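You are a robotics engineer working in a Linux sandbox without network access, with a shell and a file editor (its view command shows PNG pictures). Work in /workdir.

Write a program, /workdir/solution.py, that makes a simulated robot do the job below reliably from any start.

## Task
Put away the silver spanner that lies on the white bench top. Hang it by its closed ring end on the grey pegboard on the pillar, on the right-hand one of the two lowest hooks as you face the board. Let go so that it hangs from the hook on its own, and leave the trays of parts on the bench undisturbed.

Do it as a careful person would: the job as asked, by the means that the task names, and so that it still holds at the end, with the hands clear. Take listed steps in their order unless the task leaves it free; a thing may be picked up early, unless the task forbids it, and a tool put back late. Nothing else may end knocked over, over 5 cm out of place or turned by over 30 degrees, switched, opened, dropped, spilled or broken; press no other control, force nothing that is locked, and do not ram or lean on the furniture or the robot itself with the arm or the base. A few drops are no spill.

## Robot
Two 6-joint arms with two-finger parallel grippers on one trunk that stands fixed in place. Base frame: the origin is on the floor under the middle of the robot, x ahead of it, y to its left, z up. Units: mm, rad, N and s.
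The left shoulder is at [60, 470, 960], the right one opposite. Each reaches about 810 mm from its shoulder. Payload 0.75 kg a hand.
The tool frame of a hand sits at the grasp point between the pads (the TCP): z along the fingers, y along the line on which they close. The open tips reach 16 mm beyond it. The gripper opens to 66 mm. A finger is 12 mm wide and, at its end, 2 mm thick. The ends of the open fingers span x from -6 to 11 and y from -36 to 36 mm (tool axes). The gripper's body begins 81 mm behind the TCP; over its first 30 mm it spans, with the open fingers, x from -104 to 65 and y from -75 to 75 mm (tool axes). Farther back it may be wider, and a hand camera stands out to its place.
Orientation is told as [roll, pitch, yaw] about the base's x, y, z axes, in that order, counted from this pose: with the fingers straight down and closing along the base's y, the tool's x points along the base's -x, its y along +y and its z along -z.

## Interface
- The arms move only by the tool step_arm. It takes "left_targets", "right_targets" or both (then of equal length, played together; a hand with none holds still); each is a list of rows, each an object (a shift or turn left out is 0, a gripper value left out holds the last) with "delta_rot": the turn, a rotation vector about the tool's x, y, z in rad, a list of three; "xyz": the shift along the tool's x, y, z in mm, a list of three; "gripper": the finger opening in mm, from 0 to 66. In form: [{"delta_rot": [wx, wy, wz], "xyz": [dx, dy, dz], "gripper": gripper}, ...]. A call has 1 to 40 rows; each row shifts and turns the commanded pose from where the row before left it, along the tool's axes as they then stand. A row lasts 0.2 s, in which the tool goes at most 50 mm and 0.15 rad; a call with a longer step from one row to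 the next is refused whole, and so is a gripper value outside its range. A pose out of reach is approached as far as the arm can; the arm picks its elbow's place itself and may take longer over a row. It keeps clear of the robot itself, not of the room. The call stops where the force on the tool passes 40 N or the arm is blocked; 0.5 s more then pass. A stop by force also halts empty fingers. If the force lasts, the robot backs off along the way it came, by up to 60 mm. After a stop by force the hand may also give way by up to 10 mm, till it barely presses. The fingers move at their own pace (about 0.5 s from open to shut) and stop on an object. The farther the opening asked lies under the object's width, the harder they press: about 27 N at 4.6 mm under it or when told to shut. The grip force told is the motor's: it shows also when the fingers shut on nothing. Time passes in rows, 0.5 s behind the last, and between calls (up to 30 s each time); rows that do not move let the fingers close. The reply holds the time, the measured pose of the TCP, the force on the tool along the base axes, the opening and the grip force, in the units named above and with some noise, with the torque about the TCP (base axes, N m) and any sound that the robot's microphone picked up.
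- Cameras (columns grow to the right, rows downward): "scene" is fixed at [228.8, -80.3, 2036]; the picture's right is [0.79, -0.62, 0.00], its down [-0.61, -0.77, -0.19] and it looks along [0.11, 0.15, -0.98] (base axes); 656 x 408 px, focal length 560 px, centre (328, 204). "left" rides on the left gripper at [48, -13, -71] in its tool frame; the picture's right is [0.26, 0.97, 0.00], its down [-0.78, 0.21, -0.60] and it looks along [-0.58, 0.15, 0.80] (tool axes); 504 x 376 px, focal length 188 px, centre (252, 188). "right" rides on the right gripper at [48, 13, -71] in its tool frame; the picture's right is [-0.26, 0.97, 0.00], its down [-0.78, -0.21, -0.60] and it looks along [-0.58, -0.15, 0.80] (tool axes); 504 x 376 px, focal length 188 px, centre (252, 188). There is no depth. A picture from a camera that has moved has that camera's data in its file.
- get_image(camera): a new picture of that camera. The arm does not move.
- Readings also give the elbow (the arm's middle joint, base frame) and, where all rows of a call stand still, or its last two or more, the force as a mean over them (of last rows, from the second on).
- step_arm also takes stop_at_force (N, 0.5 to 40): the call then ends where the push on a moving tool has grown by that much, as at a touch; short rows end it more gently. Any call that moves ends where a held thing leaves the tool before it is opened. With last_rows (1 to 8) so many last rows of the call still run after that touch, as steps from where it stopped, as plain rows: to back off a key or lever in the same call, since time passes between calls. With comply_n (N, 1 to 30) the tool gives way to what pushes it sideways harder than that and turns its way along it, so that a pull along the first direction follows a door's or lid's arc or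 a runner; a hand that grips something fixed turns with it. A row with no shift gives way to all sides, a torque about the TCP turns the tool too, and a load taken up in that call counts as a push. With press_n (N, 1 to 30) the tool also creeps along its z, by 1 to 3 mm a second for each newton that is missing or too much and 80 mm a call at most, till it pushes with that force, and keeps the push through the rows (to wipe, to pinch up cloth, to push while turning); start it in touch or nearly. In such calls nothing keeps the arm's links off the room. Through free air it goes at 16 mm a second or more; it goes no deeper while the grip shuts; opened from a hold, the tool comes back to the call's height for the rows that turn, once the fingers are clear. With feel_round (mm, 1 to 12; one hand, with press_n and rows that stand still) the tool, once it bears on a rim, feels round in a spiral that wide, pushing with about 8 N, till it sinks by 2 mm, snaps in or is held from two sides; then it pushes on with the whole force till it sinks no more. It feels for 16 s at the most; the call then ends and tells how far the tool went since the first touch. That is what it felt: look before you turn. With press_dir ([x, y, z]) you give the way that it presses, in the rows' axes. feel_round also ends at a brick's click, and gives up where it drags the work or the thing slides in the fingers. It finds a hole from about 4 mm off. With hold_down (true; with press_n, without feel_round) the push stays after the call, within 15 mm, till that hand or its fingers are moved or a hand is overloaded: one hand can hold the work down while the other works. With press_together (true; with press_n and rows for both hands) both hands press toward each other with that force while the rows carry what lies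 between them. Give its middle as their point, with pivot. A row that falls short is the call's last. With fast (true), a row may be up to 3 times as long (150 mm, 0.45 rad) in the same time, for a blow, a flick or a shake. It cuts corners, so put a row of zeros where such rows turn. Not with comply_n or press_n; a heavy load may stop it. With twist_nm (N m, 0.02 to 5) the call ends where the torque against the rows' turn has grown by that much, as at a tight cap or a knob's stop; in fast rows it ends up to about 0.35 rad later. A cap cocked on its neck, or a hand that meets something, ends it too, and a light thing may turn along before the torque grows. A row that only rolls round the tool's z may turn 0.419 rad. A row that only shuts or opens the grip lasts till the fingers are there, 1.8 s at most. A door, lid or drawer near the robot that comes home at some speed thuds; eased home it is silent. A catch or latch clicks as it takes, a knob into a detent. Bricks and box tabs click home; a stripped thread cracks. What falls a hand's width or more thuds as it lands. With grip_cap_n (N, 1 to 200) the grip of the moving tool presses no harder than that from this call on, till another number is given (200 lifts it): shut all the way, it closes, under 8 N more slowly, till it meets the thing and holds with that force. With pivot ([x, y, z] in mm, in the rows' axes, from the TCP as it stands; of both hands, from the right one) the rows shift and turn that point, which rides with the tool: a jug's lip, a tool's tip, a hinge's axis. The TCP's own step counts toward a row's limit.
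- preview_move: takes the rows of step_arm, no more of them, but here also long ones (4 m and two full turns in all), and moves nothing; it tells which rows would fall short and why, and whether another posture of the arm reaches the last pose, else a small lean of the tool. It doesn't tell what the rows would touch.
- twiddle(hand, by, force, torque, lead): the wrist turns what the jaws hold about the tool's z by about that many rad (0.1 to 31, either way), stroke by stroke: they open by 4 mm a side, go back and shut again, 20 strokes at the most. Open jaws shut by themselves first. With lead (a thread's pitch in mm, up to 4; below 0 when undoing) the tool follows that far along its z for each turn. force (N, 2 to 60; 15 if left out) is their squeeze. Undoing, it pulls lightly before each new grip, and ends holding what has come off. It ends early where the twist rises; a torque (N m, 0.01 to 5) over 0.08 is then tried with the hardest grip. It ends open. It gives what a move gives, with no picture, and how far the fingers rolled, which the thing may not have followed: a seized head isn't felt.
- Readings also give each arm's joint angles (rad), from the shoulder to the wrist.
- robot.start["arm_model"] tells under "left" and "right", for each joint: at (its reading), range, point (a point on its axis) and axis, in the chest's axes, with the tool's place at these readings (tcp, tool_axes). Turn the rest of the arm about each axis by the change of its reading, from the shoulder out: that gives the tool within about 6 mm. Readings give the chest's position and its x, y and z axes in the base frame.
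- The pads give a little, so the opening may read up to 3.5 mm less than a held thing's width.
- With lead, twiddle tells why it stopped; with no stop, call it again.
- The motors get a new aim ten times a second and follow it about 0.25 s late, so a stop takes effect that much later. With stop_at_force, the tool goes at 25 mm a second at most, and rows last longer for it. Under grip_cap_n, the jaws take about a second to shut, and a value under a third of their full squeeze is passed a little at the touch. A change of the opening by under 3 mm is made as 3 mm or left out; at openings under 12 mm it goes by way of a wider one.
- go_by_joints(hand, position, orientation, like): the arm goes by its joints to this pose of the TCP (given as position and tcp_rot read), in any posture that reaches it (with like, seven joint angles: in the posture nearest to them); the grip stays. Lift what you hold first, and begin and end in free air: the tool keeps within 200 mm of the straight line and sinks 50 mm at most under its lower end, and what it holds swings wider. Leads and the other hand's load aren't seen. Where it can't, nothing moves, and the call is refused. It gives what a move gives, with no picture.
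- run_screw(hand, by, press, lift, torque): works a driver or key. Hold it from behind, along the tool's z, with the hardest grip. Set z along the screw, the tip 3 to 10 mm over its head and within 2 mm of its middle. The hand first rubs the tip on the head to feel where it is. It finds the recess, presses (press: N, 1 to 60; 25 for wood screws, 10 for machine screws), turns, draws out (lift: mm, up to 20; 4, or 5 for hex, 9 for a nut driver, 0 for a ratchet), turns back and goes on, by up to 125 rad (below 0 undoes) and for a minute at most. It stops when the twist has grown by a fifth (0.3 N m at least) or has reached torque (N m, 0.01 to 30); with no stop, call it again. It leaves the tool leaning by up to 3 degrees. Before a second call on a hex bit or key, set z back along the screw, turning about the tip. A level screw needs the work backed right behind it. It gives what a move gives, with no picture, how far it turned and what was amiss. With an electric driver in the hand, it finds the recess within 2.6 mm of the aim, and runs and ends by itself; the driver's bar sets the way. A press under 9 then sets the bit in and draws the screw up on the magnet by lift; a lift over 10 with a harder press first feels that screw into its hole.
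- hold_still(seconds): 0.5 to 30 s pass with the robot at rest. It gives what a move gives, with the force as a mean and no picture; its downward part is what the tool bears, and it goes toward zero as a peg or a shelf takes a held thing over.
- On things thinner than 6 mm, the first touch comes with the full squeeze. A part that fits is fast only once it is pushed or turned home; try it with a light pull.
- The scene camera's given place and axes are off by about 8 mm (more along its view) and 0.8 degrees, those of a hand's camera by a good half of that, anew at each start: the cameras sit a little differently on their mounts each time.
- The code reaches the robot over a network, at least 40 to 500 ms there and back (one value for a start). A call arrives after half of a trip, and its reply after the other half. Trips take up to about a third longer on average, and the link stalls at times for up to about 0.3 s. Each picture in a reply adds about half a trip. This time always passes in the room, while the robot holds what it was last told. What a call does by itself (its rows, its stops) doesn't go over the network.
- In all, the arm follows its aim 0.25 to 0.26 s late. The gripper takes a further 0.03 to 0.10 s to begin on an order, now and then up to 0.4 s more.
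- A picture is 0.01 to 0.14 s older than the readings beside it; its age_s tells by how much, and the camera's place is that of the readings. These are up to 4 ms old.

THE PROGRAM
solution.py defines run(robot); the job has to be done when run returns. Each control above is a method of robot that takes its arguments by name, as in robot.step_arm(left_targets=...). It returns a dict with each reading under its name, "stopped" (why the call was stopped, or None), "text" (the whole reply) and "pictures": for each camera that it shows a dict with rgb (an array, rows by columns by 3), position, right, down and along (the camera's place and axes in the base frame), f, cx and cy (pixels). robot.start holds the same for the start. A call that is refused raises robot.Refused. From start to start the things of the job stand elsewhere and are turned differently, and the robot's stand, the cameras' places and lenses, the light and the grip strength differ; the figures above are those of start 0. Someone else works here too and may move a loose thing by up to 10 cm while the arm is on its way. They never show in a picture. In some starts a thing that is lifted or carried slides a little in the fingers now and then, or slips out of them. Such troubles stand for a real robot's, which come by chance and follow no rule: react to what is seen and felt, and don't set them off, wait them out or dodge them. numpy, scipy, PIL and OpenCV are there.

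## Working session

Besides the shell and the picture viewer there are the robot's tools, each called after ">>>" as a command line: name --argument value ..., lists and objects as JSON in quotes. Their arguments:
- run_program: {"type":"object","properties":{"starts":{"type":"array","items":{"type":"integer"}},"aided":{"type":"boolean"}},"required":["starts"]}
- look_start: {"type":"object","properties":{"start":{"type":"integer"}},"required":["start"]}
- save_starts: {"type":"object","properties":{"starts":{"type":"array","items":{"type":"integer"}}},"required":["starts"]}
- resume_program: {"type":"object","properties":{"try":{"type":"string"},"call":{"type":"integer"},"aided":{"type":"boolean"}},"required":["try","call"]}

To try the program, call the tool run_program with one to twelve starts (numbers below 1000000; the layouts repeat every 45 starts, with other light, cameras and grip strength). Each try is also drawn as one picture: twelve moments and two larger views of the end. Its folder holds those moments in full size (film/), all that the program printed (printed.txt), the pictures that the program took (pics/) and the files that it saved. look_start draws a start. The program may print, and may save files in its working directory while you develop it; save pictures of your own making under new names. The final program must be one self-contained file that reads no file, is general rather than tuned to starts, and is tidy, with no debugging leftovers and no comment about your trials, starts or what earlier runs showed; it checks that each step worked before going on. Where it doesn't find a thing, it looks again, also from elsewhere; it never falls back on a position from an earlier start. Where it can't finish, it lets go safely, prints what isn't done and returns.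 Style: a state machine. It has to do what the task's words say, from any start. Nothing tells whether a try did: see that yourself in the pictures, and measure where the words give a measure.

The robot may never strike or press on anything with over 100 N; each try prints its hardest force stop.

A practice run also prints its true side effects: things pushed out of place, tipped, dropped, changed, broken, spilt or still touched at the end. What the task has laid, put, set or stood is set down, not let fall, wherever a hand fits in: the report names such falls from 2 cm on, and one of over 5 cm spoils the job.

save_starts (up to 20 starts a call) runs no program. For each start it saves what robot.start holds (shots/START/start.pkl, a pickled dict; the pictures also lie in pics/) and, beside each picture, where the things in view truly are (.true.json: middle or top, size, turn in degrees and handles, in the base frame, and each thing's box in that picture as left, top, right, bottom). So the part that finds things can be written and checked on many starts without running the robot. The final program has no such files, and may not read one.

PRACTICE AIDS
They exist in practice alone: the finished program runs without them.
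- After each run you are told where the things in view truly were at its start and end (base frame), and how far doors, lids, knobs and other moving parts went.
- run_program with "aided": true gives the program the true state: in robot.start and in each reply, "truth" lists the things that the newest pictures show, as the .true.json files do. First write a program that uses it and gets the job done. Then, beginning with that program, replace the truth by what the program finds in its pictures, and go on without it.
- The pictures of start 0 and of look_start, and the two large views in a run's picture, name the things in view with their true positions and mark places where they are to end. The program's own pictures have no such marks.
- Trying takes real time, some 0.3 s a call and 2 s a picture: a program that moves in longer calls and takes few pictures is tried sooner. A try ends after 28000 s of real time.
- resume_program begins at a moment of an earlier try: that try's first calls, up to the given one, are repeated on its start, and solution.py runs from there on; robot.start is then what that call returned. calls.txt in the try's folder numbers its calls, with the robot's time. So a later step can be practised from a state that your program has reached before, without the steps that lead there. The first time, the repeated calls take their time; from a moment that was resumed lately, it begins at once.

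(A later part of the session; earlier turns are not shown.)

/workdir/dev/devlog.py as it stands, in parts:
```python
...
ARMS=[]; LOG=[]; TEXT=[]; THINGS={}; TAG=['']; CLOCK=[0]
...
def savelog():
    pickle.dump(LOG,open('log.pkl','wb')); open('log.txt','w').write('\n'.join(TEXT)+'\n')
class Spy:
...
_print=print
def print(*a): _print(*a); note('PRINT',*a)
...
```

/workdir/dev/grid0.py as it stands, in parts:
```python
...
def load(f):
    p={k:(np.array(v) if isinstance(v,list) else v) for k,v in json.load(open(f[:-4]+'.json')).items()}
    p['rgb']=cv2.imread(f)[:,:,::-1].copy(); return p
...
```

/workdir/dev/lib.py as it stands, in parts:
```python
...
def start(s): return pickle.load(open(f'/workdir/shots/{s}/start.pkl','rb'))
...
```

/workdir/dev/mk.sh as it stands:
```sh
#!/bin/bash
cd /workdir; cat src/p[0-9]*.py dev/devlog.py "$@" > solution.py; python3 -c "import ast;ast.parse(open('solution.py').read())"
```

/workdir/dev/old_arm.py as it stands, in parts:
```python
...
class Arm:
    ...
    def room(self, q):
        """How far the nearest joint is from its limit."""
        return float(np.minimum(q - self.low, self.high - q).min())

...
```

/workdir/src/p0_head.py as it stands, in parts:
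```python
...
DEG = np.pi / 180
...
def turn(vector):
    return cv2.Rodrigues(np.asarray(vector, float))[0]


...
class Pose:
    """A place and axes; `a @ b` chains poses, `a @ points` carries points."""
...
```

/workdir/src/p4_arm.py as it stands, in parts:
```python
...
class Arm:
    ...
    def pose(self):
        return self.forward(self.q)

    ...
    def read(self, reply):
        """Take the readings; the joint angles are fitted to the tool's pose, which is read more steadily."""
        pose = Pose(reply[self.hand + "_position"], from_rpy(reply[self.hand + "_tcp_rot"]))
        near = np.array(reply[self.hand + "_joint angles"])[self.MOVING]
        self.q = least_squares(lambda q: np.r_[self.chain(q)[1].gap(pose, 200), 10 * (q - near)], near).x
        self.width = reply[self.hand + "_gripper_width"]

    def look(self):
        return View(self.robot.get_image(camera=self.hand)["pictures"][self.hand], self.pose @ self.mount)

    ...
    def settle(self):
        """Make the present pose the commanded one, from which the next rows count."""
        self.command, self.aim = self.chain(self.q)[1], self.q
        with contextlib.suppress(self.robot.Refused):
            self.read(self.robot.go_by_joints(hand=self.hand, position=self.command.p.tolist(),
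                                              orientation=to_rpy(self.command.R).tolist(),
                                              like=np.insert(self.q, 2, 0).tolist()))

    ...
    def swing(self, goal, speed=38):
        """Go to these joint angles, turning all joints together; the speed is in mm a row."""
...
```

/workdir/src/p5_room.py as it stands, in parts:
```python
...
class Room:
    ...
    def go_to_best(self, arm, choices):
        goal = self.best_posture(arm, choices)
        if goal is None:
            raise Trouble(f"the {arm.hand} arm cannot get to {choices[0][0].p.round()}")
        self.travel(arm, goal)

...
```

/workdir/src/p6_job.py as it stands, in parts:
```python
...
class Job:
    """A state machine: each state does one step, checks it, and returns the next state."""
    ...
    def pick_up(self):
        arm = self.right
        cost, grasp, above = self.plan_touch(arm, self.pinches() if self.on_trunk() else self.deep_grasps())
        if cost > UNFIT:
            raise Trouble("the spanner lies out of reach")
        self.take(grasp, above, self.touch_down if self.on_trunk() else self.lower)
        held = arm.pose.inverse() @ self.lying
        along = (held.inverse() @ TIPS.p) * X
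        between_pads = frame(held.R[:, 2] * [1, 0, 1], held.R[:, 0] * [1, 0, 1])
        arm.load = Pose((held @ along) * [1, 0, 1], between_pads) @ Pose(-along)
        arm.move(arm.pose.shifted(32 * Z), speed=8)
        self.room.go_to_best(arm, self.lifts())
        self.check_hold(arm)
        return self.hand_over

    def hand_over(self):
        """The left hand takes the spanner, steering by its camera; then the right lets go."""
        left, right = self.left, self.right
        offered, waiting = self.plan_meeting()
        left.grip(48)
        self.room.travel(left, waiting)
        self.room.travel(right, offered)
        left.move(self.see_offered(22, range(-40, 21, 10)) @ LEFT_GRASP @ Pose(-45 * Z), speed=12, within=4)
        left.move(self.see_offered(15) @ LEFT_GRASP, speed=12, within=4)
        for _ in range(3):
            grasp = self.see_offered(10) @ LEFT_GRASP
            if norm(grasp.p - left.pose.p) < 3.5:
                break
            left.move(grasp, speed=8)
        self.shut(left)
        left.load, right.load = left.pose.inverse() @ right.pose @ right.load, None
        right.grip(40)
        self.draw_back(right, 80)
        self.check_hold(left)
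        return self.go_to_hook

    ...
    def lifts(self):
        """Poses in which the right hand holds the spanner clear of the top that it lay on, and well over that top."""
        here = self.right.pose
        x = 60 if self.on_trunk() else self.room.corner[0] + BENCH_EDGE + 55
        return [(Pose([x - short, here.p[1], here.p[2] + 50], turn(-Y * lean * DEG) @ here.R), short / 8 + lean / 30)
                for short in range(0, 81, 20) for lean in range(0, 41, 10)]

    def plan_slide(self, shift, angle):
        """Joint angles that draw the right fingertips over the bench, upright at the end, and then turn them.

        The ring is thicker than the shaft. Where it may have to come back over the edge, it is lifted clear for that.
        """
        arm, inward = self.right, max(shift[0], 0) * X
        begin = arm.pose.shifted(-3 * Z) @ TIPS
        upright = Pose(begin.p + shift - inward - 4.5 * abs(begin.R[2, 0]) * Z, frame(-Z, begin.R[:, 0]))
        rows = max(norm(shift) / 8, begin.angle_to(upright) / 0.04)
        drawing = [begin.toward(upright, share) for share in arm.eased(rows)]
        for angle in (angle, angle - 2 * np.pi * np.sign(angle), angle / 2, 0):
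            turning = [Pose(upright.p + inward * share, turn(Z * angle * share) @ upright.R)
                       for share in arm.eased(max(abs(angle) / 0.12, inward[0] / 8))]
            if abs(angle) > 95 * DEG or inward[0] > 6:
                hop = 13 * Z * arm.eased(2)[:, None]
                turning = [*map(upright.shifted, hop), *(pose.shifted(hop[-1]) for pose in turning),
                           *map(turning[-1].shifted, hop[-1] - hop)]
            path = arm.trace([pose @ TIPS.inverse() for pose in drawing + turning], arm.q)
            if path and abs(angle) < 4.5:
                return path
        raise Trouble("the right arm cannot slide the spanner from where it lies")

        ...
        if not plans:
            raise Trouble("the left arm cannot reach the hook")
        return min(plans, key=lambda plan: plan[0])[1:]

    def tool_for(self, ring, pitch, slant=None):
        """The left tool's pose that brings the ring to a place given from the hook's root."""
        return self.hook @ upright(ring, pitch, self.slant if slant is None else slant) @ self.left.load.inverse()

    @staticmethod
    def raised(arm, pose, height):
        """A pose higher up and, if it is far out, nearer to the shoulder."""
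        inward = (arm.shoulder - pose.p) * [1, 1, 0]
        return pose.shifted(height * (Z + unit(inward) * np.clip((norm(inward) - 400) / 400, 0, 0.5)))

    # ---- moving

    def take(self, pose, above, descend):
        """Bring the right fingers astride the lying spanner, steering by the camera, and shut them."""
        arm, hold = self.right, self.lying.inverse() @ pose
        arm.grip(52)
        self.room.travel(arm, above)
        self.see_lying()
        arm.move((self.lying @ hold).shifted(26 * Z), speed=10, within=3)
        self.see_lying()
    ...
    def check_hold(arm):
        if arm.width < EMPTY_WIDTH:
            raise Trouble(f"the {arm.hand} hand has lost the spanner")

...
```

View /workdir/runs/041_start5/film.png

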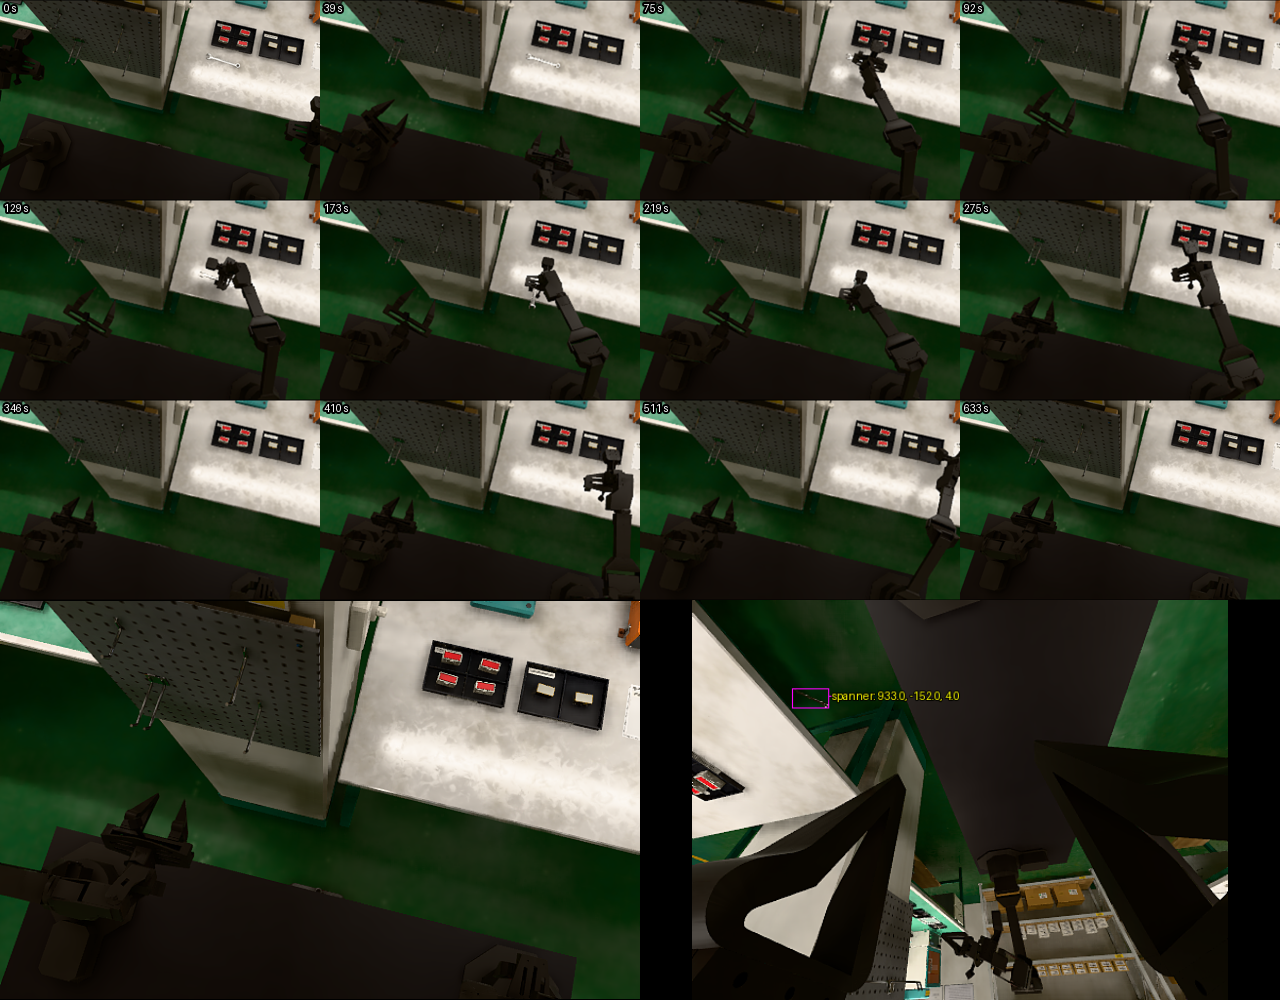

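```bash
cd /workdir && sed -n 85,112p runs/041_start5/calls.txt | cut -c1-200; ls runs/041_start5 runs/041_start5/film; cat dev/lib.py; awk '/== pick_up/{f=1} f{print; n++} n>36{exit}' runs/041_start8/log.txt | cut -c1-220
```

```text
85 202.0 s step_arm
86 202.2 s get_image
87 205.7 s step_arm
88 207.9 s step_arm
89 208.2 s get_image
90 210.7 s step_arm
91 211.0 s get_image
92 214.1 s step_arm
93 214.4 s get_image
94 216.3 s step_arm
95 218.7 s step_arm
96 221.1 s step_arm
97 223.0 s step_arm
98 226.8 s step_arm
99 231.4 s step_arm
100 235.7 s step_arm
101 236.7 s go_by_joints
102 238.1 s step_arm
103 239.6 s step_arm
104 244.0 s step_arm
105 245.5 s step_arm
106 251.2 s step_arm
107 251.4 s get_image
108 256.0 s step_arm
109 256.3 s get_image
110 260.8 s step_arm
111 261.0 s get_image
112 268.3 s step_arm
runs/041_start5:
calls.txt
film
film.png
log.pkl
log.txt
pics
printed.txt
solution.py

runs/041_start5/film:
00_0s.png
01_39s.png
02_75s.png
03_92s.png
04_129s.png
05_173s.png
06_219s.png
07_275s.png
08_346s.png
09_410s.png
10_511s.png
11_633s.png
import pickle,json,glob,time,sys
for _f in sorted(glob.glob('/workdir/src/p[0-9]*.py')): exec(compile(open(_f).read(),_f,'exec'))
np.set_printoptions(suppress=True,precision=2,linewidth=200)
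def start(s): return pickle.load(open(f'/workdir/shots/{s}/start.pkl','rb'))
def truth(s): return json.load(open(f'/workdir/shots/{s}/pics/000_scene.true.json'))['things']
def log(run): return pickle.load(open(f'/workdir/runs/{run}/log.pkl','rb'))
def draw(view,outlines,centre=None,size=None,zoom=3,camera=None,g=.7,text='',px=()):
    im=(255*(view.rgb[:,:,::-1]/255.)**g).astype(np.uint8)
    if centre is None: centre=view.centre; size=2*view.centre
    size=np.broadcast_to(size,2)
    o=np.array(centre)-size/2
    M=np.array([[zoom,0,-zoom*(o[0]-.5)-.5],[0,zoom,-zoom*(o[1]-.5)-.5]])
    im=cv2.warpAffine(im,M,tuple((size*zoom).astype(int)),flags=cv2.INTER_CUBIC)
    for k,ol in enumerate(outlines):
        pts=(ol[0]+ol[1])/2 if ol.ndim==3 else ol
        for q in (view.pixels(pts,camera)-o)*zoom:
            if np.abs(q).max()<5000: cv2.circle(im,(int(q[0]),int(q[1])),1 if zoom>1.5 or ol.ndim==2 else 0,[(0,0,255),(0,255,255),(255,128,0)][k%3],-1)
    for q in px:
        q=(q-o)*zoom; cv2.circle(im,(int(q[0]),int(q[1])),3,(0,255,0),1)
    cv2.putText(im,text,(3,14),0,.45,(255,0,255),1)
    return im
def sheet(ims,cols,out='/workdir/v/m.png'):
    H=max(i.shape[0] for i in ims);W=max(i.shape[1] for i in ims)
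    ims=[np.pad(i,((0,H-i.shape[0]),(0,W-i.shape[1]),(0,0))) for i in ims]
    while len(ims)%cols: ims.append(np.zeros((H,W,3),np.uint8))
    cv2.imwrite(out,np.vstack([np.hstack(ims[i:i+cols]) for i in range(0,len(ims),cols)]))
[165] == pick_up
[165]    plan_touch 0.01 [0.33 0.42 1.62 0.03 1.09 0.33]
[169]    grip right 52 51.9
[171]   mv r 5 [ 481. -325.  874.] err [-0.1 -0.4  0.4] [-0.3  0.   0. ] q [0.33 0.42 1.62 0.03 1.1  0.33] lag [-2. 45. -2.  0.  3.  2.] F [18.  5. -3.] w 51.9
[171] look 16 right pick_up [523.0, -318.0, 803.0] -179.0 2
[171]    follow_lying [ 524.4 -320.3  810.8] -179 [0.59 0.66 0.47 0.64]
[174]   mv r 7 [ 485. -321.  839.] err [0.1 0.5 3.1] [-0.1  0.1  0.3] q [0.34 0.49 1.63 0.03 1.02 0.33] lag [-0.  8. -8. -4. 15.  1.] F [ 2. -0.  5.] w 51.9
[176]   mv r 2 [ 485. -321.  839.] err [-0.1  0.6 -0.1] [ 0.3 -0.3  0. ] q [0.34 0.49 1.64 0.04 1.   0.33] lag [ 4.  5. -2. -1.  4. -1.] F [3. 1. 5.] w 51.9
[176] look 17 right pick_up [523.0, -318.0, 803.0] -179.0 2
[176]    follow_lying [ 524.  -320.4  808.5] -179 [0.62 0.73 0.49 0.63]
[179]   mv r 10 [ 485. -321.  811.] err [ 0.5 -1.2  0.6] [-0.  -0.2 -0.1] q [0.33 0.54 1.66 0.03 0.93 0.34] lag [ 2.  2.  1. -2.  2. -1.] F [ 2. -0.  5.] w 51.9
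[179] look 18 right pick_up [523.0, -318.0, 803.0] -179.0 2
[179]    follow_lying [ 523.4 -320.6  807.8] -178 [0.6  0.77 0.45 0.59]
[182]    grip right 0 15.9
[184]   mv r 7 [ 485. -323.  843.] err [-0.5 -0.7 -2.5] [-0.2  0.2 -0. ] q [0.33 0.49 1.64 0.03 1.01 0.34] lag [ 2. 49.  8. -3. -1.  2.] F [  0.   0. -10.] w 15.9
[187]    settle right [0.31 0.56 1.44 0.03 1.14 0.31]
[187]   mv r 7 [ 554. -323.  891.] err [-35.8   1.1 -31.5] [-0.1  0.4  0.3] q [0.31 0.56 1.44 0.03 1.14 0.31] lag [ 0.  5.  0. -0. -0.  0.] F [-0. -1.  4.] w 0.0
[187] PRINT Trouble in pick_up: the right arm was stopped in row 4 (right hand): the held thing left the tool; the commanded pose is now the measured one.
[187] == recover
[189]    grip right 0 0.0
[190]    grip right 48 47.8
[190] == find_spanner
[192]    grip right 66 65.8
[195]   mv r 6 [ 504. -342.  967.] err [-0.7 -1.8  1.8] [-0.3 -0.4  0.2] q [0.24 0.44 1.27 0.12 1.52 0.22] lag [ 4. 39. 16. -8. -5.  4.] F [-1. -0. -9.] w 65.8
[195] look 19 right find_spanner [523.0, -332.0, 803.0] 176.0 178
[195]    find_lying [ 527.8 -336.4  812. ] 175 [0.52 0.51 0.39 0.86] | [ 495.1 -213.8  809.8] -91 [0.16 0.53 0.16 0.28] |
[195]    see_inset 20.32
[195] == pick_up
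[195]    plan_touch 0.02 [0.31 0.41 1.64 0.03 1.09 0.41]
[199]    grip right 52 51.9
[201]   mv r 6 [ 481. -335.  874.] err [-0.3  0.8  0.3] [ 0.1  0.1 -0.2] q [0.31 0.41 1.64 0.04 1.09 0.42] lag [ 1. 39.  1.  0.  4.  1.] F [16.  5. -2.] w 51.9
[201] look 20 right pick_up [523.0, -332.0, 803.0] 176.0 178
[201]    follow_lying [ 524.4 -335.3  811. ] 175 [0.64 0.76 0.49 0.67]
[204]   mv r 7 [ 485. -332.  840.] err [-0.1 -1.3  0.3] [ 0.  -0.1 -0.1] q [0.31 0.48 1.66 0.03 1.   0.42] lag [-2.  1.  4.  1.  2. -1.] F [ 0. -0.  6.] w 51.9
[204] look 21 right pick_up [523.0, -332.0, 803.0] 176.0 178
[204]    follow_lying [ 523.8 -335.4  808.9] 175 [0.64 0.78 0.46 0.69]
[208]   mv r 10 [ 484. -332.  811.] err [-0.2  0.1 -0.2] [-0.  -0.1  0.1] q [0.31 0.53 1.68 0.03 0.92 0.42] lag [-2. -1.  7. -0. -2. -1.] F [4. 1. 6.] w 51.9
```

```bash
cd /workdir && cat > dev/x30.py <<'EOF'
def run(robot):
    st=pickle.load(open('/workdir/shots/5/start.pkl','rb'))
    class R: pass
    spy=Spy(robot); now=robot.start; spy.start=st
    job=Job(spy); ARMS[:]=[job.left,job.right]
    for a in ARMS: a.read(now); a.settle()
    r=job.right
    q0=r.q.copy(); q1=q0+(np.array([0.77,0.26,1.87,-0.32,-0.5,0.5])-q0)
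    try:
        r.look(); job.left.look()
        for s in (.35,.55,.7,.85,1.0,1.15,1.4):
            r.swing(q0+(q1-q0)*s,speed=25); r.look(); job.left.look()
            _print(s,r.pose.p,r.width,spy.last.get('truth') and [t for t in spy.last['truth'] if t['name']=='spanner'])
    except Trouble as e: _print(e)
    savelog()
EOF
dev/mk.sh dev/x30.py
```

```text
(no output)
```

>>> resume_program --try "041_start5" --call 99 --aided true

```text
start 5: the program ran to its end; ended at 245 s after 15 calls; force stops 0; side effects: spanner on the floor; picture: runs/042_start5/film.png
truly, at the start (base frame, mm): spanner middle [655.0, -222.0, 804.0], turned 85.0 degrees; bottom right pegboard hook top [379.0, 141.0, 1227.0], turned -90.0 degrees
truly, at the end (base frame, mm): spanner middle [259.0, -89.0, 4.0], turned 38.0 degrees; bottom right pegboard hook top [379.0, 141.0, 1227.0], turned -90.0 degrees; machine fan switch middle [632.0, -10.0, 1255.0], turned to -0.0 degrees (shut 0.0, open 90.0); unlocked pin housing middle [760.0, -203.0, 815.0], turned -94.0 degrees; unlocked pin housing middle [820.0, -203.0, 815.0], turned -90.0 degrees; unlocked pin housing middle [761.0, -297.0, 815.0], turned -87.0 degrees
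truly, parts that move: machine fan switch turns from 0 (shut) to 90 (open) degrees: -0 at the start, -0 to -0 on the way, -0 at the end; arbor press ram slides from 0 (shut) to 86 (open) mm: -0 at the start, -0 to -0 on the way, -0 at the end; aisle fan switch turns from 0 (shut) to 90 (open) degrees: 0 at the start, 0 to 0 on the way, 0 at the end
0.35 [508.91 -89.91 935.6 ] 16.2 [{'name': 'spanner', 'centre': [547.0, -52.0, 917.0], 'size': [174.0, 30.0, 9.0], 'yaw': -146.0, 'tilt': 14, 'foot_top_z': [906.0, 927.0], 'handles': [[546.0, -51.0, 917.0]]}]
0.55 [500.59 -71.6  979.  ] 16.2 [{'name': 'spanner', 'centre': [537.0, -29.0, 967.0], 'size': [174.0, 30.0, 9.0], 'yaw': -142.0, 'tilt': 16, 'foot_top_z': [948.0, 986.0], 'handles': [[536.0, -29.0, 967.0]]}]
0.7 [ 493.7  -65.7 1002.4] 16.6 [{'name': 'spanner', 'centre': [532.0, -25.0, 992.0], 'size': [174.0, 30.0, 9.0], 'yaw': -145.0, 'tilt': 18, 'foot_top_z': [970.0, 1013.0], 'handles': [[531.0, -25.0, 992.0]]}]
the right arm was stopped in row 5 (right hand): the held thing left the tool; the commanded pose is now the measured one
```

```bash
cd /workdir && cat dev/pics.py; cat runs/042_start5/log.txt | cut -c1-220; python3 dev/pics.py 042_start5 4 0.75 0:8
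```

```text
exec(open('dev/lib.py').read())
run=sys.argv[1]; Lg=log(run); cols=int(sys.argv[2]); zoom=float(sys.argv[3])
idx=[i for a in sys.argv[4:] for i in (range(*map(int,a.split(':'))) if ':' in a else [int(a)])] or range(len(Lg))
sheet([draw(View(Lg[i]['pic']),[],zoom=zoom,g=.8,text=f"{i} {Lg[i]['hand']} {Lg[i]['tag']}") for i in idx if i<len(Lg)],cols)
[232]    settle left [ 1.89 -0.45  2.25 -1.97  0.7  -1.15]
[234]    settle right [ 0.65  0.48  1.76 -0.17  0.05  0.57]
[234] look 0 right  [562.0, -95.0, 855.0] -154.0 20
[234] look 1 left  [562.0, -95.0, 854.0] -154.0 20
[236]   mv r 6 [512. -89. 944.] err [-2.7 -1.2 -8. ] [-0.9  0.6  0.4] q [ 0.69  0.41  1.81 -0.25 -0.14  0.57] lag [ -4.  47.  -1. -20.  11.  23.] F [12. 12. -5.] w 16.2
[236] look 2 right  [547.0, -52.0, 917.0] -146.0 15
[236] look 3 left  [547.0, -52.0, 917.0] -146.0 14
[239]   mv r 4 [500. -71. 979.] err [ 0.5 -0.2  0. ] [ 0.1 -0.2 -0. ] q [ 0.71  0.36  1.82 -0.25 -0.26  0.52] lag [ -4.  48.  -1. -14.   5.  14.] F [12. 11. -4.] w 16.2
[239] look 4 right  [537.0, -29.0, 967.0] -142.0 16
[239] look 5 left  [537.0, -29.0, 967.0] -142.0 16
[241]   mv r 3 [ 489.  -60. 1006.] err [ 4.9 -6.  -3.5] [ 0.   1.1 -1.2] q [ 0.72  0.33  1.84 -0.26 -0.32  0.52] lag [-15.  50.   0.   1.  16.  17.] F [14.  8. -4.] w 16.6
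[241] look 6 right  [532.0, -25.0, 992.0] -145.0 18
[241] look 7 left  [532.0, -25.0, 992.0] -145.0 18
[245]    settle right [ 0.76  0.29  1.86 -0.3  -0.43  0.5 ]
[245]   mv r 4 [ 475.  -49. 1033.] err [-5.6  4.9  3.9] [ 0.2 -1.   1. ] q [ 0.76  0.29  1.86 -0.3  -0.43  0.5 ] lag [ 1.  4. -0.  0.  3.  1.] F [1. 1. 5.] w 0.0
```

View /workdir/v/m.png

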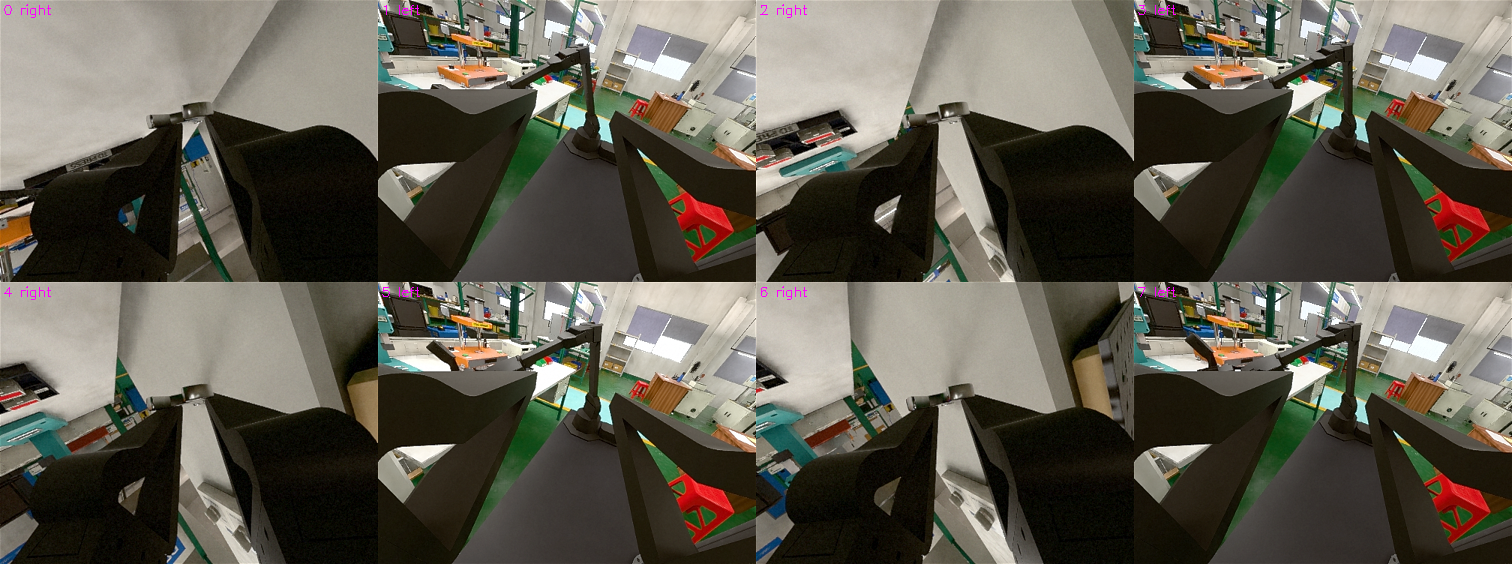

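```bash
cd /workdir && cat > dev/sag.py <<'EOF'
import sys,re,glob,numpy as np
for d in sorted(sum((glob.glob(f'runs/{a}*') for a in sys.argv[1:]),[])):
    try: lines=open(d+'/log.txt').read().split('\n')
    except FileNotFoundError: continue
    out=[]; st=None; first=True
    for l in lines:
        m=re.search(r'== (\w+)',l)
        if m: st=m[1]
        m=re.search(r'grip right 0 ([\d.]+)',l)
        if m and st=='pick_up': out.append('w'+m[1])
        m=re.search(r'mv r .* w ([\d.]+)',l)
        if m and st in('pick_up','hand_over') and float(m[1])<20 and first: out.append(m[1])
        m=re.search(r'held r .* pads \[([^\]]*)\] x \[([^\]]*)\]',l)
        if m:
            x=list(map(float,m[2].split())); out.append(f"| sag {np.degrees(np.arctan2(-x[2]*np.sign(x[0]),abs(x[0])))*np.sign(x[0]):.0f} x{x[0]:.1f} pads {m[1]}" if first else ''); first=False
    print(d[5:],*out)
EOF
python3 dev/sag.py 038 039 040 041
```

```text
038_start18 w12.6 12.6 12.6 11.9 11.9
038_start20 w14.6 14.6 14.6 14.6 14.6
038_start21 w13.4 13.4 13.4 13.4 13.4 13.4 12.2 3.8 3.8 3.8 3.8 3.5 3.5 3.5
038_start29 w16.8 16.8 16.8 16.0 16.0
038_start3 w15.4 15.4 15.4 15.1
038_start5 w15.8 15.8 15.8 13.7 13.7
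038_start8 w15.4 15.4 15.4 14.8 14.8
038_start9 w15.1 15.1 0.0
039_start0
039_start1 w16.1 16.1 16.1 16.1 16.1 | sag -3 x1.0 pads 37.2 -1.1  7.6  
039_start11
039_start12 w15.6 15.6 15.6 15.6 15.6 | sag -5 x1.0 pads 40.2 -2.4  9.3  
039_start13 w14.4 14.3 14.3 14.3 14.3 | sag -5 x1.0 pads 37.9  3.7  6.3    
039_start14
039_start2 w15.8 15.8 15.8 15.8 15.8 | sag -7 x1.0 pads 50.8  3.4 10.8    
039_start21 w15.0 15.4 15.4 15.0 15.0 | sag 4 x1.0 pads 54.9  2.9 23.8      
039_start26 w14.9 14.9 14.8 14.8 14.8 | sag -2 x1.0 pads 40.6  1.3  4.6    
039_start4 w14.2 14.2 14.2 14.2 13.9 | sag -9 x1.0 pads 42.4  5.1 -3.4    
039_start6 w16.3 16.3 16.3 16.3 14.7 | sag -3 x1.0 pads 44.5  3.6  4.8  
039_start9 w14.6 14.6 14.6 14.5 14.5 | sag -14 x1.0 pads 46.4  1.7  8.8  
040_start0 w15.4 15.4 15.4 15.4 15.4 15.4 | sag -8 x1.0 pads 50.6  0.  13.5  
040_start11 w14.6 14.6 14.6 14.2 13.1 12.6 | sag -1 x1.0 pads 34.  -0.6  2.2  
040_start14 w13.3 13.3 13.3 13.3 13.3 | sag -1 x1.0 pads 37.2  0.5  4.5  
040_start15 w14.5 15.0 15.0 14.5 13.8 | sag 14 x1.0 pads 35.5  3.3  2.4  
040_start16 w16.0 16.0 16.0 16.0 16.0 | sag 12 x1.0 pads 39.  -4.8  0.8  
040_start17 w14.9 14.8 14.8 14.5 13.3 | sag -9 x1.0 pads 43.3  0.9  6.2  
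040_start19 w15.4 15.1 15.1 15.1 15.1 | sag 10 x1.0 pads 47.9  4.   1.9  
040_start22 w15.2 15.2 15.2 15.2 14.8 | sag -3 x1.0 pads 48.3 -1.5  2.9   
040_start23 w13.3 13.3 13.3 13.3 13.3 | sag -0 x1.0 pads 41.4 -7.1 -5.   
040_start24 w15.0 15.0 15.0 15.0 15.0 | sag -4 x1.0 pads 56.1  7.5  2.    
040_start25 w16.8 16.8 16.8 16.2 15.4 | sag -8 x1.0 pads 49.   4.5  4.9    
040_start27 w15.5 15.5 15.5 15.5 15.5 | sag 5 x1.0 pads 39.9 -0.6  1.1  
041_start10 w14.5 14.5 14.5 14.5 14.3 | sag 5 x1.0 pads 44.2  3.9  1.1  
041_start13 w14.7 14.7 14.7 14.6 14.6 | sag -3 x1.0 pads 47.8 18.  -8.3  
041_start18 w15.0 15.0 15.0 15.0 14.6 14.6 | sag -4 x1.0 pads 40.4  2.1  1.3  
041_start20 w15.1 15.1 15.1 15.1 15.1 | sag 4 x1.0 pads 43.5 -0.8  5.8  
041_start26 w15.5 15.5 15.5 15.5 15.3 | sag -8 x1.0 pads 41.6 -0.7 11.3  
041_start28 w14.2 14.2 14.2 14.2 14.2 | sag 1 x1.0 pads 49.4 11.  -4.2  
041_start29 w16.4 16.4 16.4 14.4 14.4 | sag -5 x1.0 pads 33.6  1.7  4.2  
041_start3 w15.4 15.4 15.4 15.4 15.4 | sag -2 x1.0 pads 45.7 -1.6  5.8  
041_start5 w16.6 16.6 16.2 16.2 0.0
041_start7 w13.9 13.8 13.8 13.0 12.9 | sag 15 x1.0 pads 38.2  3.4 -0.1  
041_start8 w15.9 15.9 0.0 w16.5 16.5 16.5 15.1 15.1 | sag -0 x1.0 pads 41.5  2.9  7.6  
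041_start9 w14.6 14.6 14.6 14.6 14.6 | sag -12 x1.0 pads 47.5  1.1 14.6    
```

```bash
cd /workdir && cat > dev/x31.py <<'EOF'
def run(robot):
    st=pickle.load(open('/workdir/shots/5/start.pkl','rb'))
    spy=Spy(robot); now=robot.start; spy.start=st
    job=Job(spy); ARMS[:]=[job.left,job.right]
    r=job.right
    for a in ARMS: a.read(now)
    r.look()
    _print(r.pose.p,r.width,[t for t in spy.last['truth'] if t['name']=='spanner'])
    savelog()
EOF
dev/mk.sh dev/x31.py
```

```text
(no output)
```

>>> resume_program --try "041_start5" --call 95 --aided true

```text
start 5: the program ran to its end; ended at 219 s after 1 calls; force stops 0; side effects: spanner is still touched; picture: runs/043_start5/film.png
truly, at the start (base frame, mm): spanner middle [655.0, -222.0, 804.0], turned 85.0 degrees; bottom right pegboard hook top [379.0, 141.0, 1227.0], turned -90.0 degrees
truly, at the end (base frame, mm): spanner middle [475.0, -212.0, 821.0], turned -178.0 degrees; bottom right pegboard hook top [379.0, 141.0, 1227.0], turned -90.0 degrees; unlocked pin housing middle [760.0, -203.0, 815.0], turned -94.0 degrees; unlocked pin housing middle [761.0, -297.0, 815.0], turned -87.0 degrees; parts tray middle [790.0, -250.0, 808.0], turned -90.0 degrees; unlocked pin housing middle [820.0, -203.0, 815.0], turned -90.0 degrees; unlocked pin housing middle [821.0, -298.0, 815.0], turned -94.0 degrees; machine fan switch middle [632.0, -10.0, 1255.0], turned to -0.0 degrees (shut 0.0, open 90.0); unpressed network jack middle [790.0, -443.0, 813.0], turned -94.0 degrees
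truly, parts that move: machine fan switch turns from 0 (shut) to 90 (open) degrees: -0 at the start, -0 to -0 on the way, -0 at the end; arbor press ram slides from 0 (shut) to 86 (open) mm: -0 at the start, -0 to -0 on the way, -0 at the end
[ 431.8 -209.4  838.9] 16.6 [{'name': 'spanner', 'centre': [475.0, -212.0, 821.0], 'size': [174.0, 30.0, 9.0], 'yaw': -178.0, 'tilt': 11, 'foot_top_z': [800.0, 842.0], 'handles': [[475.0, -211.0, 821.0]]}]
```

>>> resume_program --try "041_start5" --call 96 --aided true

```text
start 5: the program ran to its end; ended at 222 s after 1 calls; force stops 0; side effects: spanner is still touched; picture: runs/044_start5/film.png
truly, at the start (base frame, mm): spanner middle [655.0, -222.0, 804.0], turned 85.0 degrees; bottom right pegboard hook top [379.0, 141.0, 1227.0], turned -90.0 degrees
truly, at the end (base frame, mm): spanner middle [543.0, -210.0, 857.0], turned -178.0 degrees; bottom right pegboard hook top [379.0, 141.0, 1227.0], turned -90.0 degrees; unlocked pin housing middle [760.0, -203.0, 815.0], turned -94.0 degrees; unlocked pin housing middle [761.0, -297.0, 815.0], turned -87.0 degrees; parts tray middle [790.0, -250.0, 808.0], turned -90.0 degrees; unlocked pin housing middle [820.0, -203.0, 815.0], turned -90.0 degrees; unlocked pin housing middle [821.0, -298.0, 815.0], turned -94.0 degrees; unpressed network jack middle [790.0, -443.0, 813.0], turned -94.0 degrees; parts tray middle [790.0, -490.0, 808.0], turned -90.0 degrees; machine fan switch middle [632.0, -10.0, 1255.0], turned to -0.0 degrees (shut 0.0, open 90.0); unpressed network jack middle [791.0, -537.0, 813.0], turned -87.0 degrees
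truly, parts that move: machine fan switch turns from 0 (shut) to 90 (open) degrees: -0 at the start, -0 to -0 on the way, -0 at the end
[ 503.8 -207.6  886.7] 16.2 [{'name': 'spanner', 'centre': [543.0, -210.0, 857.0], 'size': [174.0, 30.0, 9.0], 'yaw': -178.0, 'tilt': 25, 'foot_top_z': [817.0, 898.0], 'handles': [[543.0, -209.0, 858.0]]}]
```

>>> resume_program --try "041_start5" --call 98 --aided true

```text
start 5: the program ran to its end; ended at 227 s after 1 calls; force stops 0; side effects: spanner is still touched; picture: runs/045_start5/film.png
truly, at the start (base frame, mm): spanner middle [655.0, -222.0, 804.0], turned 85.0 degrees; bottom right pegboard hook top [379.0, 141.0, 1227.0], turned -90.0 degrees
truly, at the end (base frame, mm): spanner middle [544.0, -210.0, 857.0], turned -178.0 degrees; bottom right pegboard hook top [379.0, 141.0, 1227.0], turned -90.0 degrees; unlocked pin housing middle [760.0, -203.0, 815.0], turned -94.0 degrees; unlocked pin housing middle [761.0, -297.0, 815.0], turned -87.0 degrees; parts tray middle [790.0, -250.0, 808.0], turned -90.0 degrees; unlocked pin housing middle [820.0, -203.0, 815.0], turned -90.0 degrees; unlocked pin housing middle [821.0, -298.0, 815.0], turned -94.0 degrees; unpressed network jack middle [790.0, -443.0, 813.0], turned -94.0 degrees; parts tray middle [790.0, -490.0, 808.0], turned -90.0 degrees; machine fan switch middle [632.0, -10.0, 1255.0], turned to -0.0 degrees (shut 0.0, open 90.0); unpressed network jack middle [791.0, -537.0, 813.0], turned -87.0 degrees
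truly, parts that move: machine fan switch turns from 0 (shut) to 90 (open) degrees: -0 at the start, -0 to -0 on the way, -0 at the end
[ 504.6 -207.7  886.8] 16.2 [{'name': 'spanner', 'centre': [544.0, -210.0, 857.0], 'size': [174.0, 30.0, 9.0], 'yaw': -178.0, 'tilt': 25, 'foot_top_z': [816.0, 898.0], 'handles': [[543.0, -209.0, 857.0]]}]
```

```bash
cd /workdir && for s in 28 29; do n=$(grep -n "no longer where" runs/041_start$s/log.txt | head -1 | cut -d: -f1); sed -n "$((n-24)),$((n+12))p" runs/041_start$s/log.txt | cut -c1-200; echo; done
```

```text
[150]   mv r 4 [ 579. -281.  804.] err [ 1.  -0.3  8. ] [ 0.1 -0.   0. ] q [ 0.27  0.81  1.11  0.12  1.21 -1.39] lag [-4. -3. -5.  4. 11. -8.] F [ 3. -0. 15.] w 52.6
[152]   mv r 2 [ 580. -282.  809.] err [-0.3  0.1  3.1] [-0.   0.1  0. ] q [ 0.28  0.81  1.11  0.13  1.22 -1.39] lag [-2.  2.  3.  2.  2. -6.] F [-12.  -3.   7.] w 52.2
[152] look 11 right slide_to_edge [574.0, -302.0, 804.0] 91.0 1
[152]    follow_lying [ 579.8 -294.4  802.7] 95 [0.6  0.63 0.   0.57]
[154]    grip right 0 12.8
[161]   mv r 27 [ 547. -285.  807.] err [ 1.4 -0.9  2.7] [-0.1 -0.1 -0.5] q [ 0.32  0.74  1.26  0.04  1.19 -2.8 ] lag [ 2. 41. -0. -0. -1. 11.] F [22.  7. -3.] w 12.8
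[162]   mv r 1 [ 548. -285.  809.] err [ 0.  -0.1  0.1] [-0.1  0.1  0.1] q [ 0.32  0.74  1.25  0.03  1.2  -2.8 ] lag [ 2. 42.  4. -2. -5.  2.] F [ 9.  3. -5.] w 12.8
[164]    grip right 48 47.8
[166]   mv r 7 [ 548. -286.  845.] err [-1.1 -0.7 -2.8] [ 0.   0.5 -0.1] q [ 0.32  0.69  1.23  0.04  1.28 -2.8 ] lag [ 0. 48. 16.  1. -5.  0.] F [ -0.  -0. -10.] w 47.8
[166] == find_spanner
[168]    grip right 66 65.8
[170]   mv r 6 [ 534. -277.  950.] err [0.2 0.9 2.1] [-0.   0.2 -0.1] q [ 0.4   0.33  1.51 -0.15  1.03 -2.62] lag [-1. 45. -5.  4.  5. -8.] F [18.  8.  0.] w 65.8
[170] look 12 right find_spanner [549.0, -301.0, 803.0] 178.0 1
[170]    find_lying [ 553.5 -287.7  797.2] -179 [0.46 0.65 0.31 0.67] | [ 514.4 -410.3  798.8] -107 [0.16 0.58 0.17 0.23] |
[170]    see_inset 39.18
[170] == slide_to_edge
[170]    plan_touch 0.01 [0.31 0.6  1.3  0.04 1.29 0.32]
[175]    grip right 52 51.8
[184]   mv r 39 [ 534. -294.  870.] err [-0.2 -1.   0.3] [ 0.1  0.  -0.5] q [0.31 0.6  1.31 0.04 1.29 0.33] lag [ 2.  4. 15. -2. -4. -2.] F [-21.  -6.  -1.] w 51.8
[184] look 13 right slide_to_edge [549.0, -301.0, 803.0] 178.0 1
[184]    follow_lying [ 551.7 -286.9  795.5] -179 [0.65 0.67 0.45 0.82]
[187]   mv r 8 [ 549. -287.  834.] err [0.2 0.5 0.6] [ 0.2 -0.3  0.2] q [0.31 0.7  1.24 0.04 1.25 0.32] lag [-1.  0. 20.  6. -3. -0.] F [-19.  -8.   2.] w 51.8
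[187] look 14 right slide_to_edge [544.0, -404.0, 803.0] -176.0 1
[187]    follow_lying [ 561.3 -276.3  789.2] 179 [ 0.04 -0.04  0.04  0.16]
[187] PRINT Trouble in slide_to_edge: the spanner is no longer where it lay.
[187] == recover
[190]   mv r 7 [ 538. -291.  874.] err [-1.1 -0.7 -4.2] [-0.2  0.5  0.2] q [0.31 0.61 1.27 0.04 1.31 0.31] lag [-2. 50. -1.  6. -6. -5.] F [20.  6. -4.] w 51.8
[190] == find_spanner
[191]    grip right 66 65.8
[193]   mv r 4 [ 533. -317.  940.] err [1.1 0.4 2.4] [ 0.1 -0.5  0. ] q [0.22 0.57 1.1  0.15 1.6  0.22] lag [  2.  46.  19.  -2. -10.  -0.] F [ -1.   1. -10.] w 65.8
[193] look 15 right find_spanner [544.0, -404.0, 803.0] -176.0 1
[193]    find_lying [ 551.8 -388.9  797. ] -172 [0.49 0.67 0.39 0.79] | [ 647.5 -219.4  787.9] 18 [0.14 0.82 0.11 0.05] |
[193]    see_inset 39.01
[193] == slide_to_edge
[193]    plan_touch 0.0 [0.12 0.52 1.44 0.04 1.23 0.02]
[197]    grip right 52 51.8
[200]   mv r 6 [ 535. -392.  869.] err [-0.4 -0.7  0.1] [ 0.   0.3 -0.1] q [0.12 0.52 1.44 0.04 1.24 0.02] lag [ 0. 48. -5.  7.  4. -1.] F [22.  3. -2.] w 51.8

[141]   mv r 4 [ 594. -276.  815.] err [0.9 1.1 8.9] [0.4 0.1 0.1] q [ 0.29  0.79  1.17  0.23  1.02 -1.12] lag [ -1.  -4. -13.   4.  27.  -4.] F [ 2. -1. 18.] w 53.0
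[142]   mv r 2 [ 595. -275.  821.] err [-0.3  0.2  3.1] [0.1 0.1 0.2] q [ 0.29  0.79  1.17  0.23  1.02 -1.12] lag [-1.  1. -2.  1. 13.  3.] F [-11.  -3.  10.] w 52.6
[142] look 11 right slide_to_edge [593.0, -274.0, 804.0] 78.0 1
[142]    follow_lying [ 591.  -289.6  818. ] 77 [0.61 0.83 0.   0.41]
[144]    grip right 0 12.5
[154]   mv r 44 [ 537. -272.  819.] err [ 2.9 -2.   2.9] [0.1 0.  0.2] q [ 0.4   0.73  1.27 -0.01  1.15 -2.7 ] lag [ -1.   7. -14.   0.  16.  -4.] F [ 6.  3. 10.] w 12.5
[155]   mv r 1 [ 540. -274.  822.] err [-0.1  0.   0.1] [-0.  0. -0.] q [ 0.4   0.73  1.27 -0.01  1.15 -2.7 ] lag [-1.  7.  2. -1.  3. -4.] F [-14.  -5.   3.] w 12.5
[156]    grip right 48 47.6
[158]   mv r 7 [ 540. -274.  856.] err [ 1.   1.4 -0.1] [ 0.2 -0.3 -0. ] q [ 0.4   0.69  1.23 -0.01  1.23 -2.7 ] lag [-0. 46. 13. -0. -2. -3.] F [-2. -2. -8.] w 47.6
[158] == find_spanner
[160]    grip right 66 65.5
[162]   mv r 6 [ 521. -270.  965.] err [0.5 0.1 3.2] [ 0.4  0.1 -0.3] q [ 0.48  0.31  1.52 -0.2   1.   -2.62] lag [-5. 43. -8.  7. 12. -6.] F [18.  9.  3.] w 65.5
[162] look 12 right find_spanner [539.0, -275.0, 803.0] 176.0 1
[162]    find_lying [ 548.2 -273.6  814.6] 176 [0.52 0.67 0.38 0.72] | [ 507.9 -387.   819.9] -98 [0.17 0.43 0.25 0.26] |
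[162]    see_inset 31.48
[162] == slide_to_edge
[162]    plan_touch 0.02 [ 0.39  0.6   1.28 -0.01  1.28  0.42]
[166]    grip right 52 51.5
[175]   mv r 40 [ 528. -280.  887.] err [ 2.1  0.6 -1.4] [ 0.2  0.  -0. ] q [ 0.39  0.61  1.27 -0.01  1.28  0.42] lag [ 2. 13.  1. -0.  7. -8.] F [-6. -1.  2.] w 51.5
[175] look 13 right slide_to_edge [539.0, -275.0, 803.0] 176.0 1
[175]    follow_lying [ 542.3 -273.7  810.8] 175 [0.65 0.66 0.49 0.81]
[177]   mv r 7 [ 540. -273.  849.] err [-1.2  0.   1. ] [-0.1 -0.   0. ] q [ 0.4   0.69  1.25 -0.01  1.22  0.44] lag [-4.  8.  6.  7. 12. -6.] F [-16.  -9.   2.] w 51.5
[177] look 14 right slide_to_edge [555.0, -341.0, 803.0] 177.0 1
[177]    follow_lying [ 530.9 -269.8  808.3] 174 [ 0.03 -0.02  0.04  0.08]
[177] PRINT Trouble in slide_to_edge: the spanner is no longer where it lay.
[177] == recover
[177] == find_spanner
[179]    grip right 66 65.5
[181]   mv r 6 [ 521. -309.  954.] err [ 1.3  0.2 -0.5] [-0.  -0.2  0.1] q [0.28 0.55 1.15 0.15 1.54 0.29] lag [ 3. 47.  2. -2.  6.  3.] F [-5. -1. -9.] w 65.5
[181] look 15 right find_spanner [555.0, -341.0, 803.0] 177.0 1
[181]    find_lying [ 558.5 -339.8  812.2] 176 [0.59 0.63 0.47 0.87] | [ 641.2 -225.5  807. ] 9 [0.14 0.73 0.09 0.11] |
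[181]    see_inset 48.27
[181] == slide_to_edge
[181]    plan_touch 0.01 [ 0.27  0.57  1.34 -0.01  1.24  0.3 ]
[185]    grip right 52 51.5
[187]   mv r 5 [ 540. -344.  885.] err [-1.2 -1.5 -2.3] [-0.2  0.3  0.4] q [ 0.26  0.57  1.35 -0.01  1.24  0.29] lag [ 1. 11. -6.  3. 10. -4.] F [6. 2. 4.] w 51.5
[187] look 16 right slide_to_edge [555.0, -341.0, 803.0] 177.0 1
```

```bash
cd /workdir && python3 - <<'EOF'
s=open('src/p6_job.py').read()
s=s.replace('''        self.room.go_to_best(arm, self.lifts())
        self.check_hold(arm)
''','''        self.room.go_to_best(arm, self.lifts())
        self.room.go_to_best(arm, self.carries(grasp.R))
        self.check_hold(arm)
''')
s=s.replace('''    def plan_slide(self, shift, angle):
''','''    @staticmethod
    def carries(R):
        """Poses over the trunk with about these axes; were the hand to pitch on its way, the spanner might swing."""
        return [(Pose([90, y, z], turn(Z * swing * DEG) @ R), abs(swing) / 30)
                for y in (-160, -220) for z in (1080, 1120) for swing in (-60, -30, 0, 30, 60)]

    def plan_slide(self, shift, angle):
''')
s=s.replace("range(-40, 21, 10)","range(-50, 21, 10)")
open('src/p6_job.py','w').write(s)
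EOF
dev/mk.sh && time python3 dev/t21.py 60 | awk '/TROUBLE|LOOP/{print} END{print NR}'
```

```text
60
real	0m43.449s
user	1m24.477s
sys	0m0.484s
```

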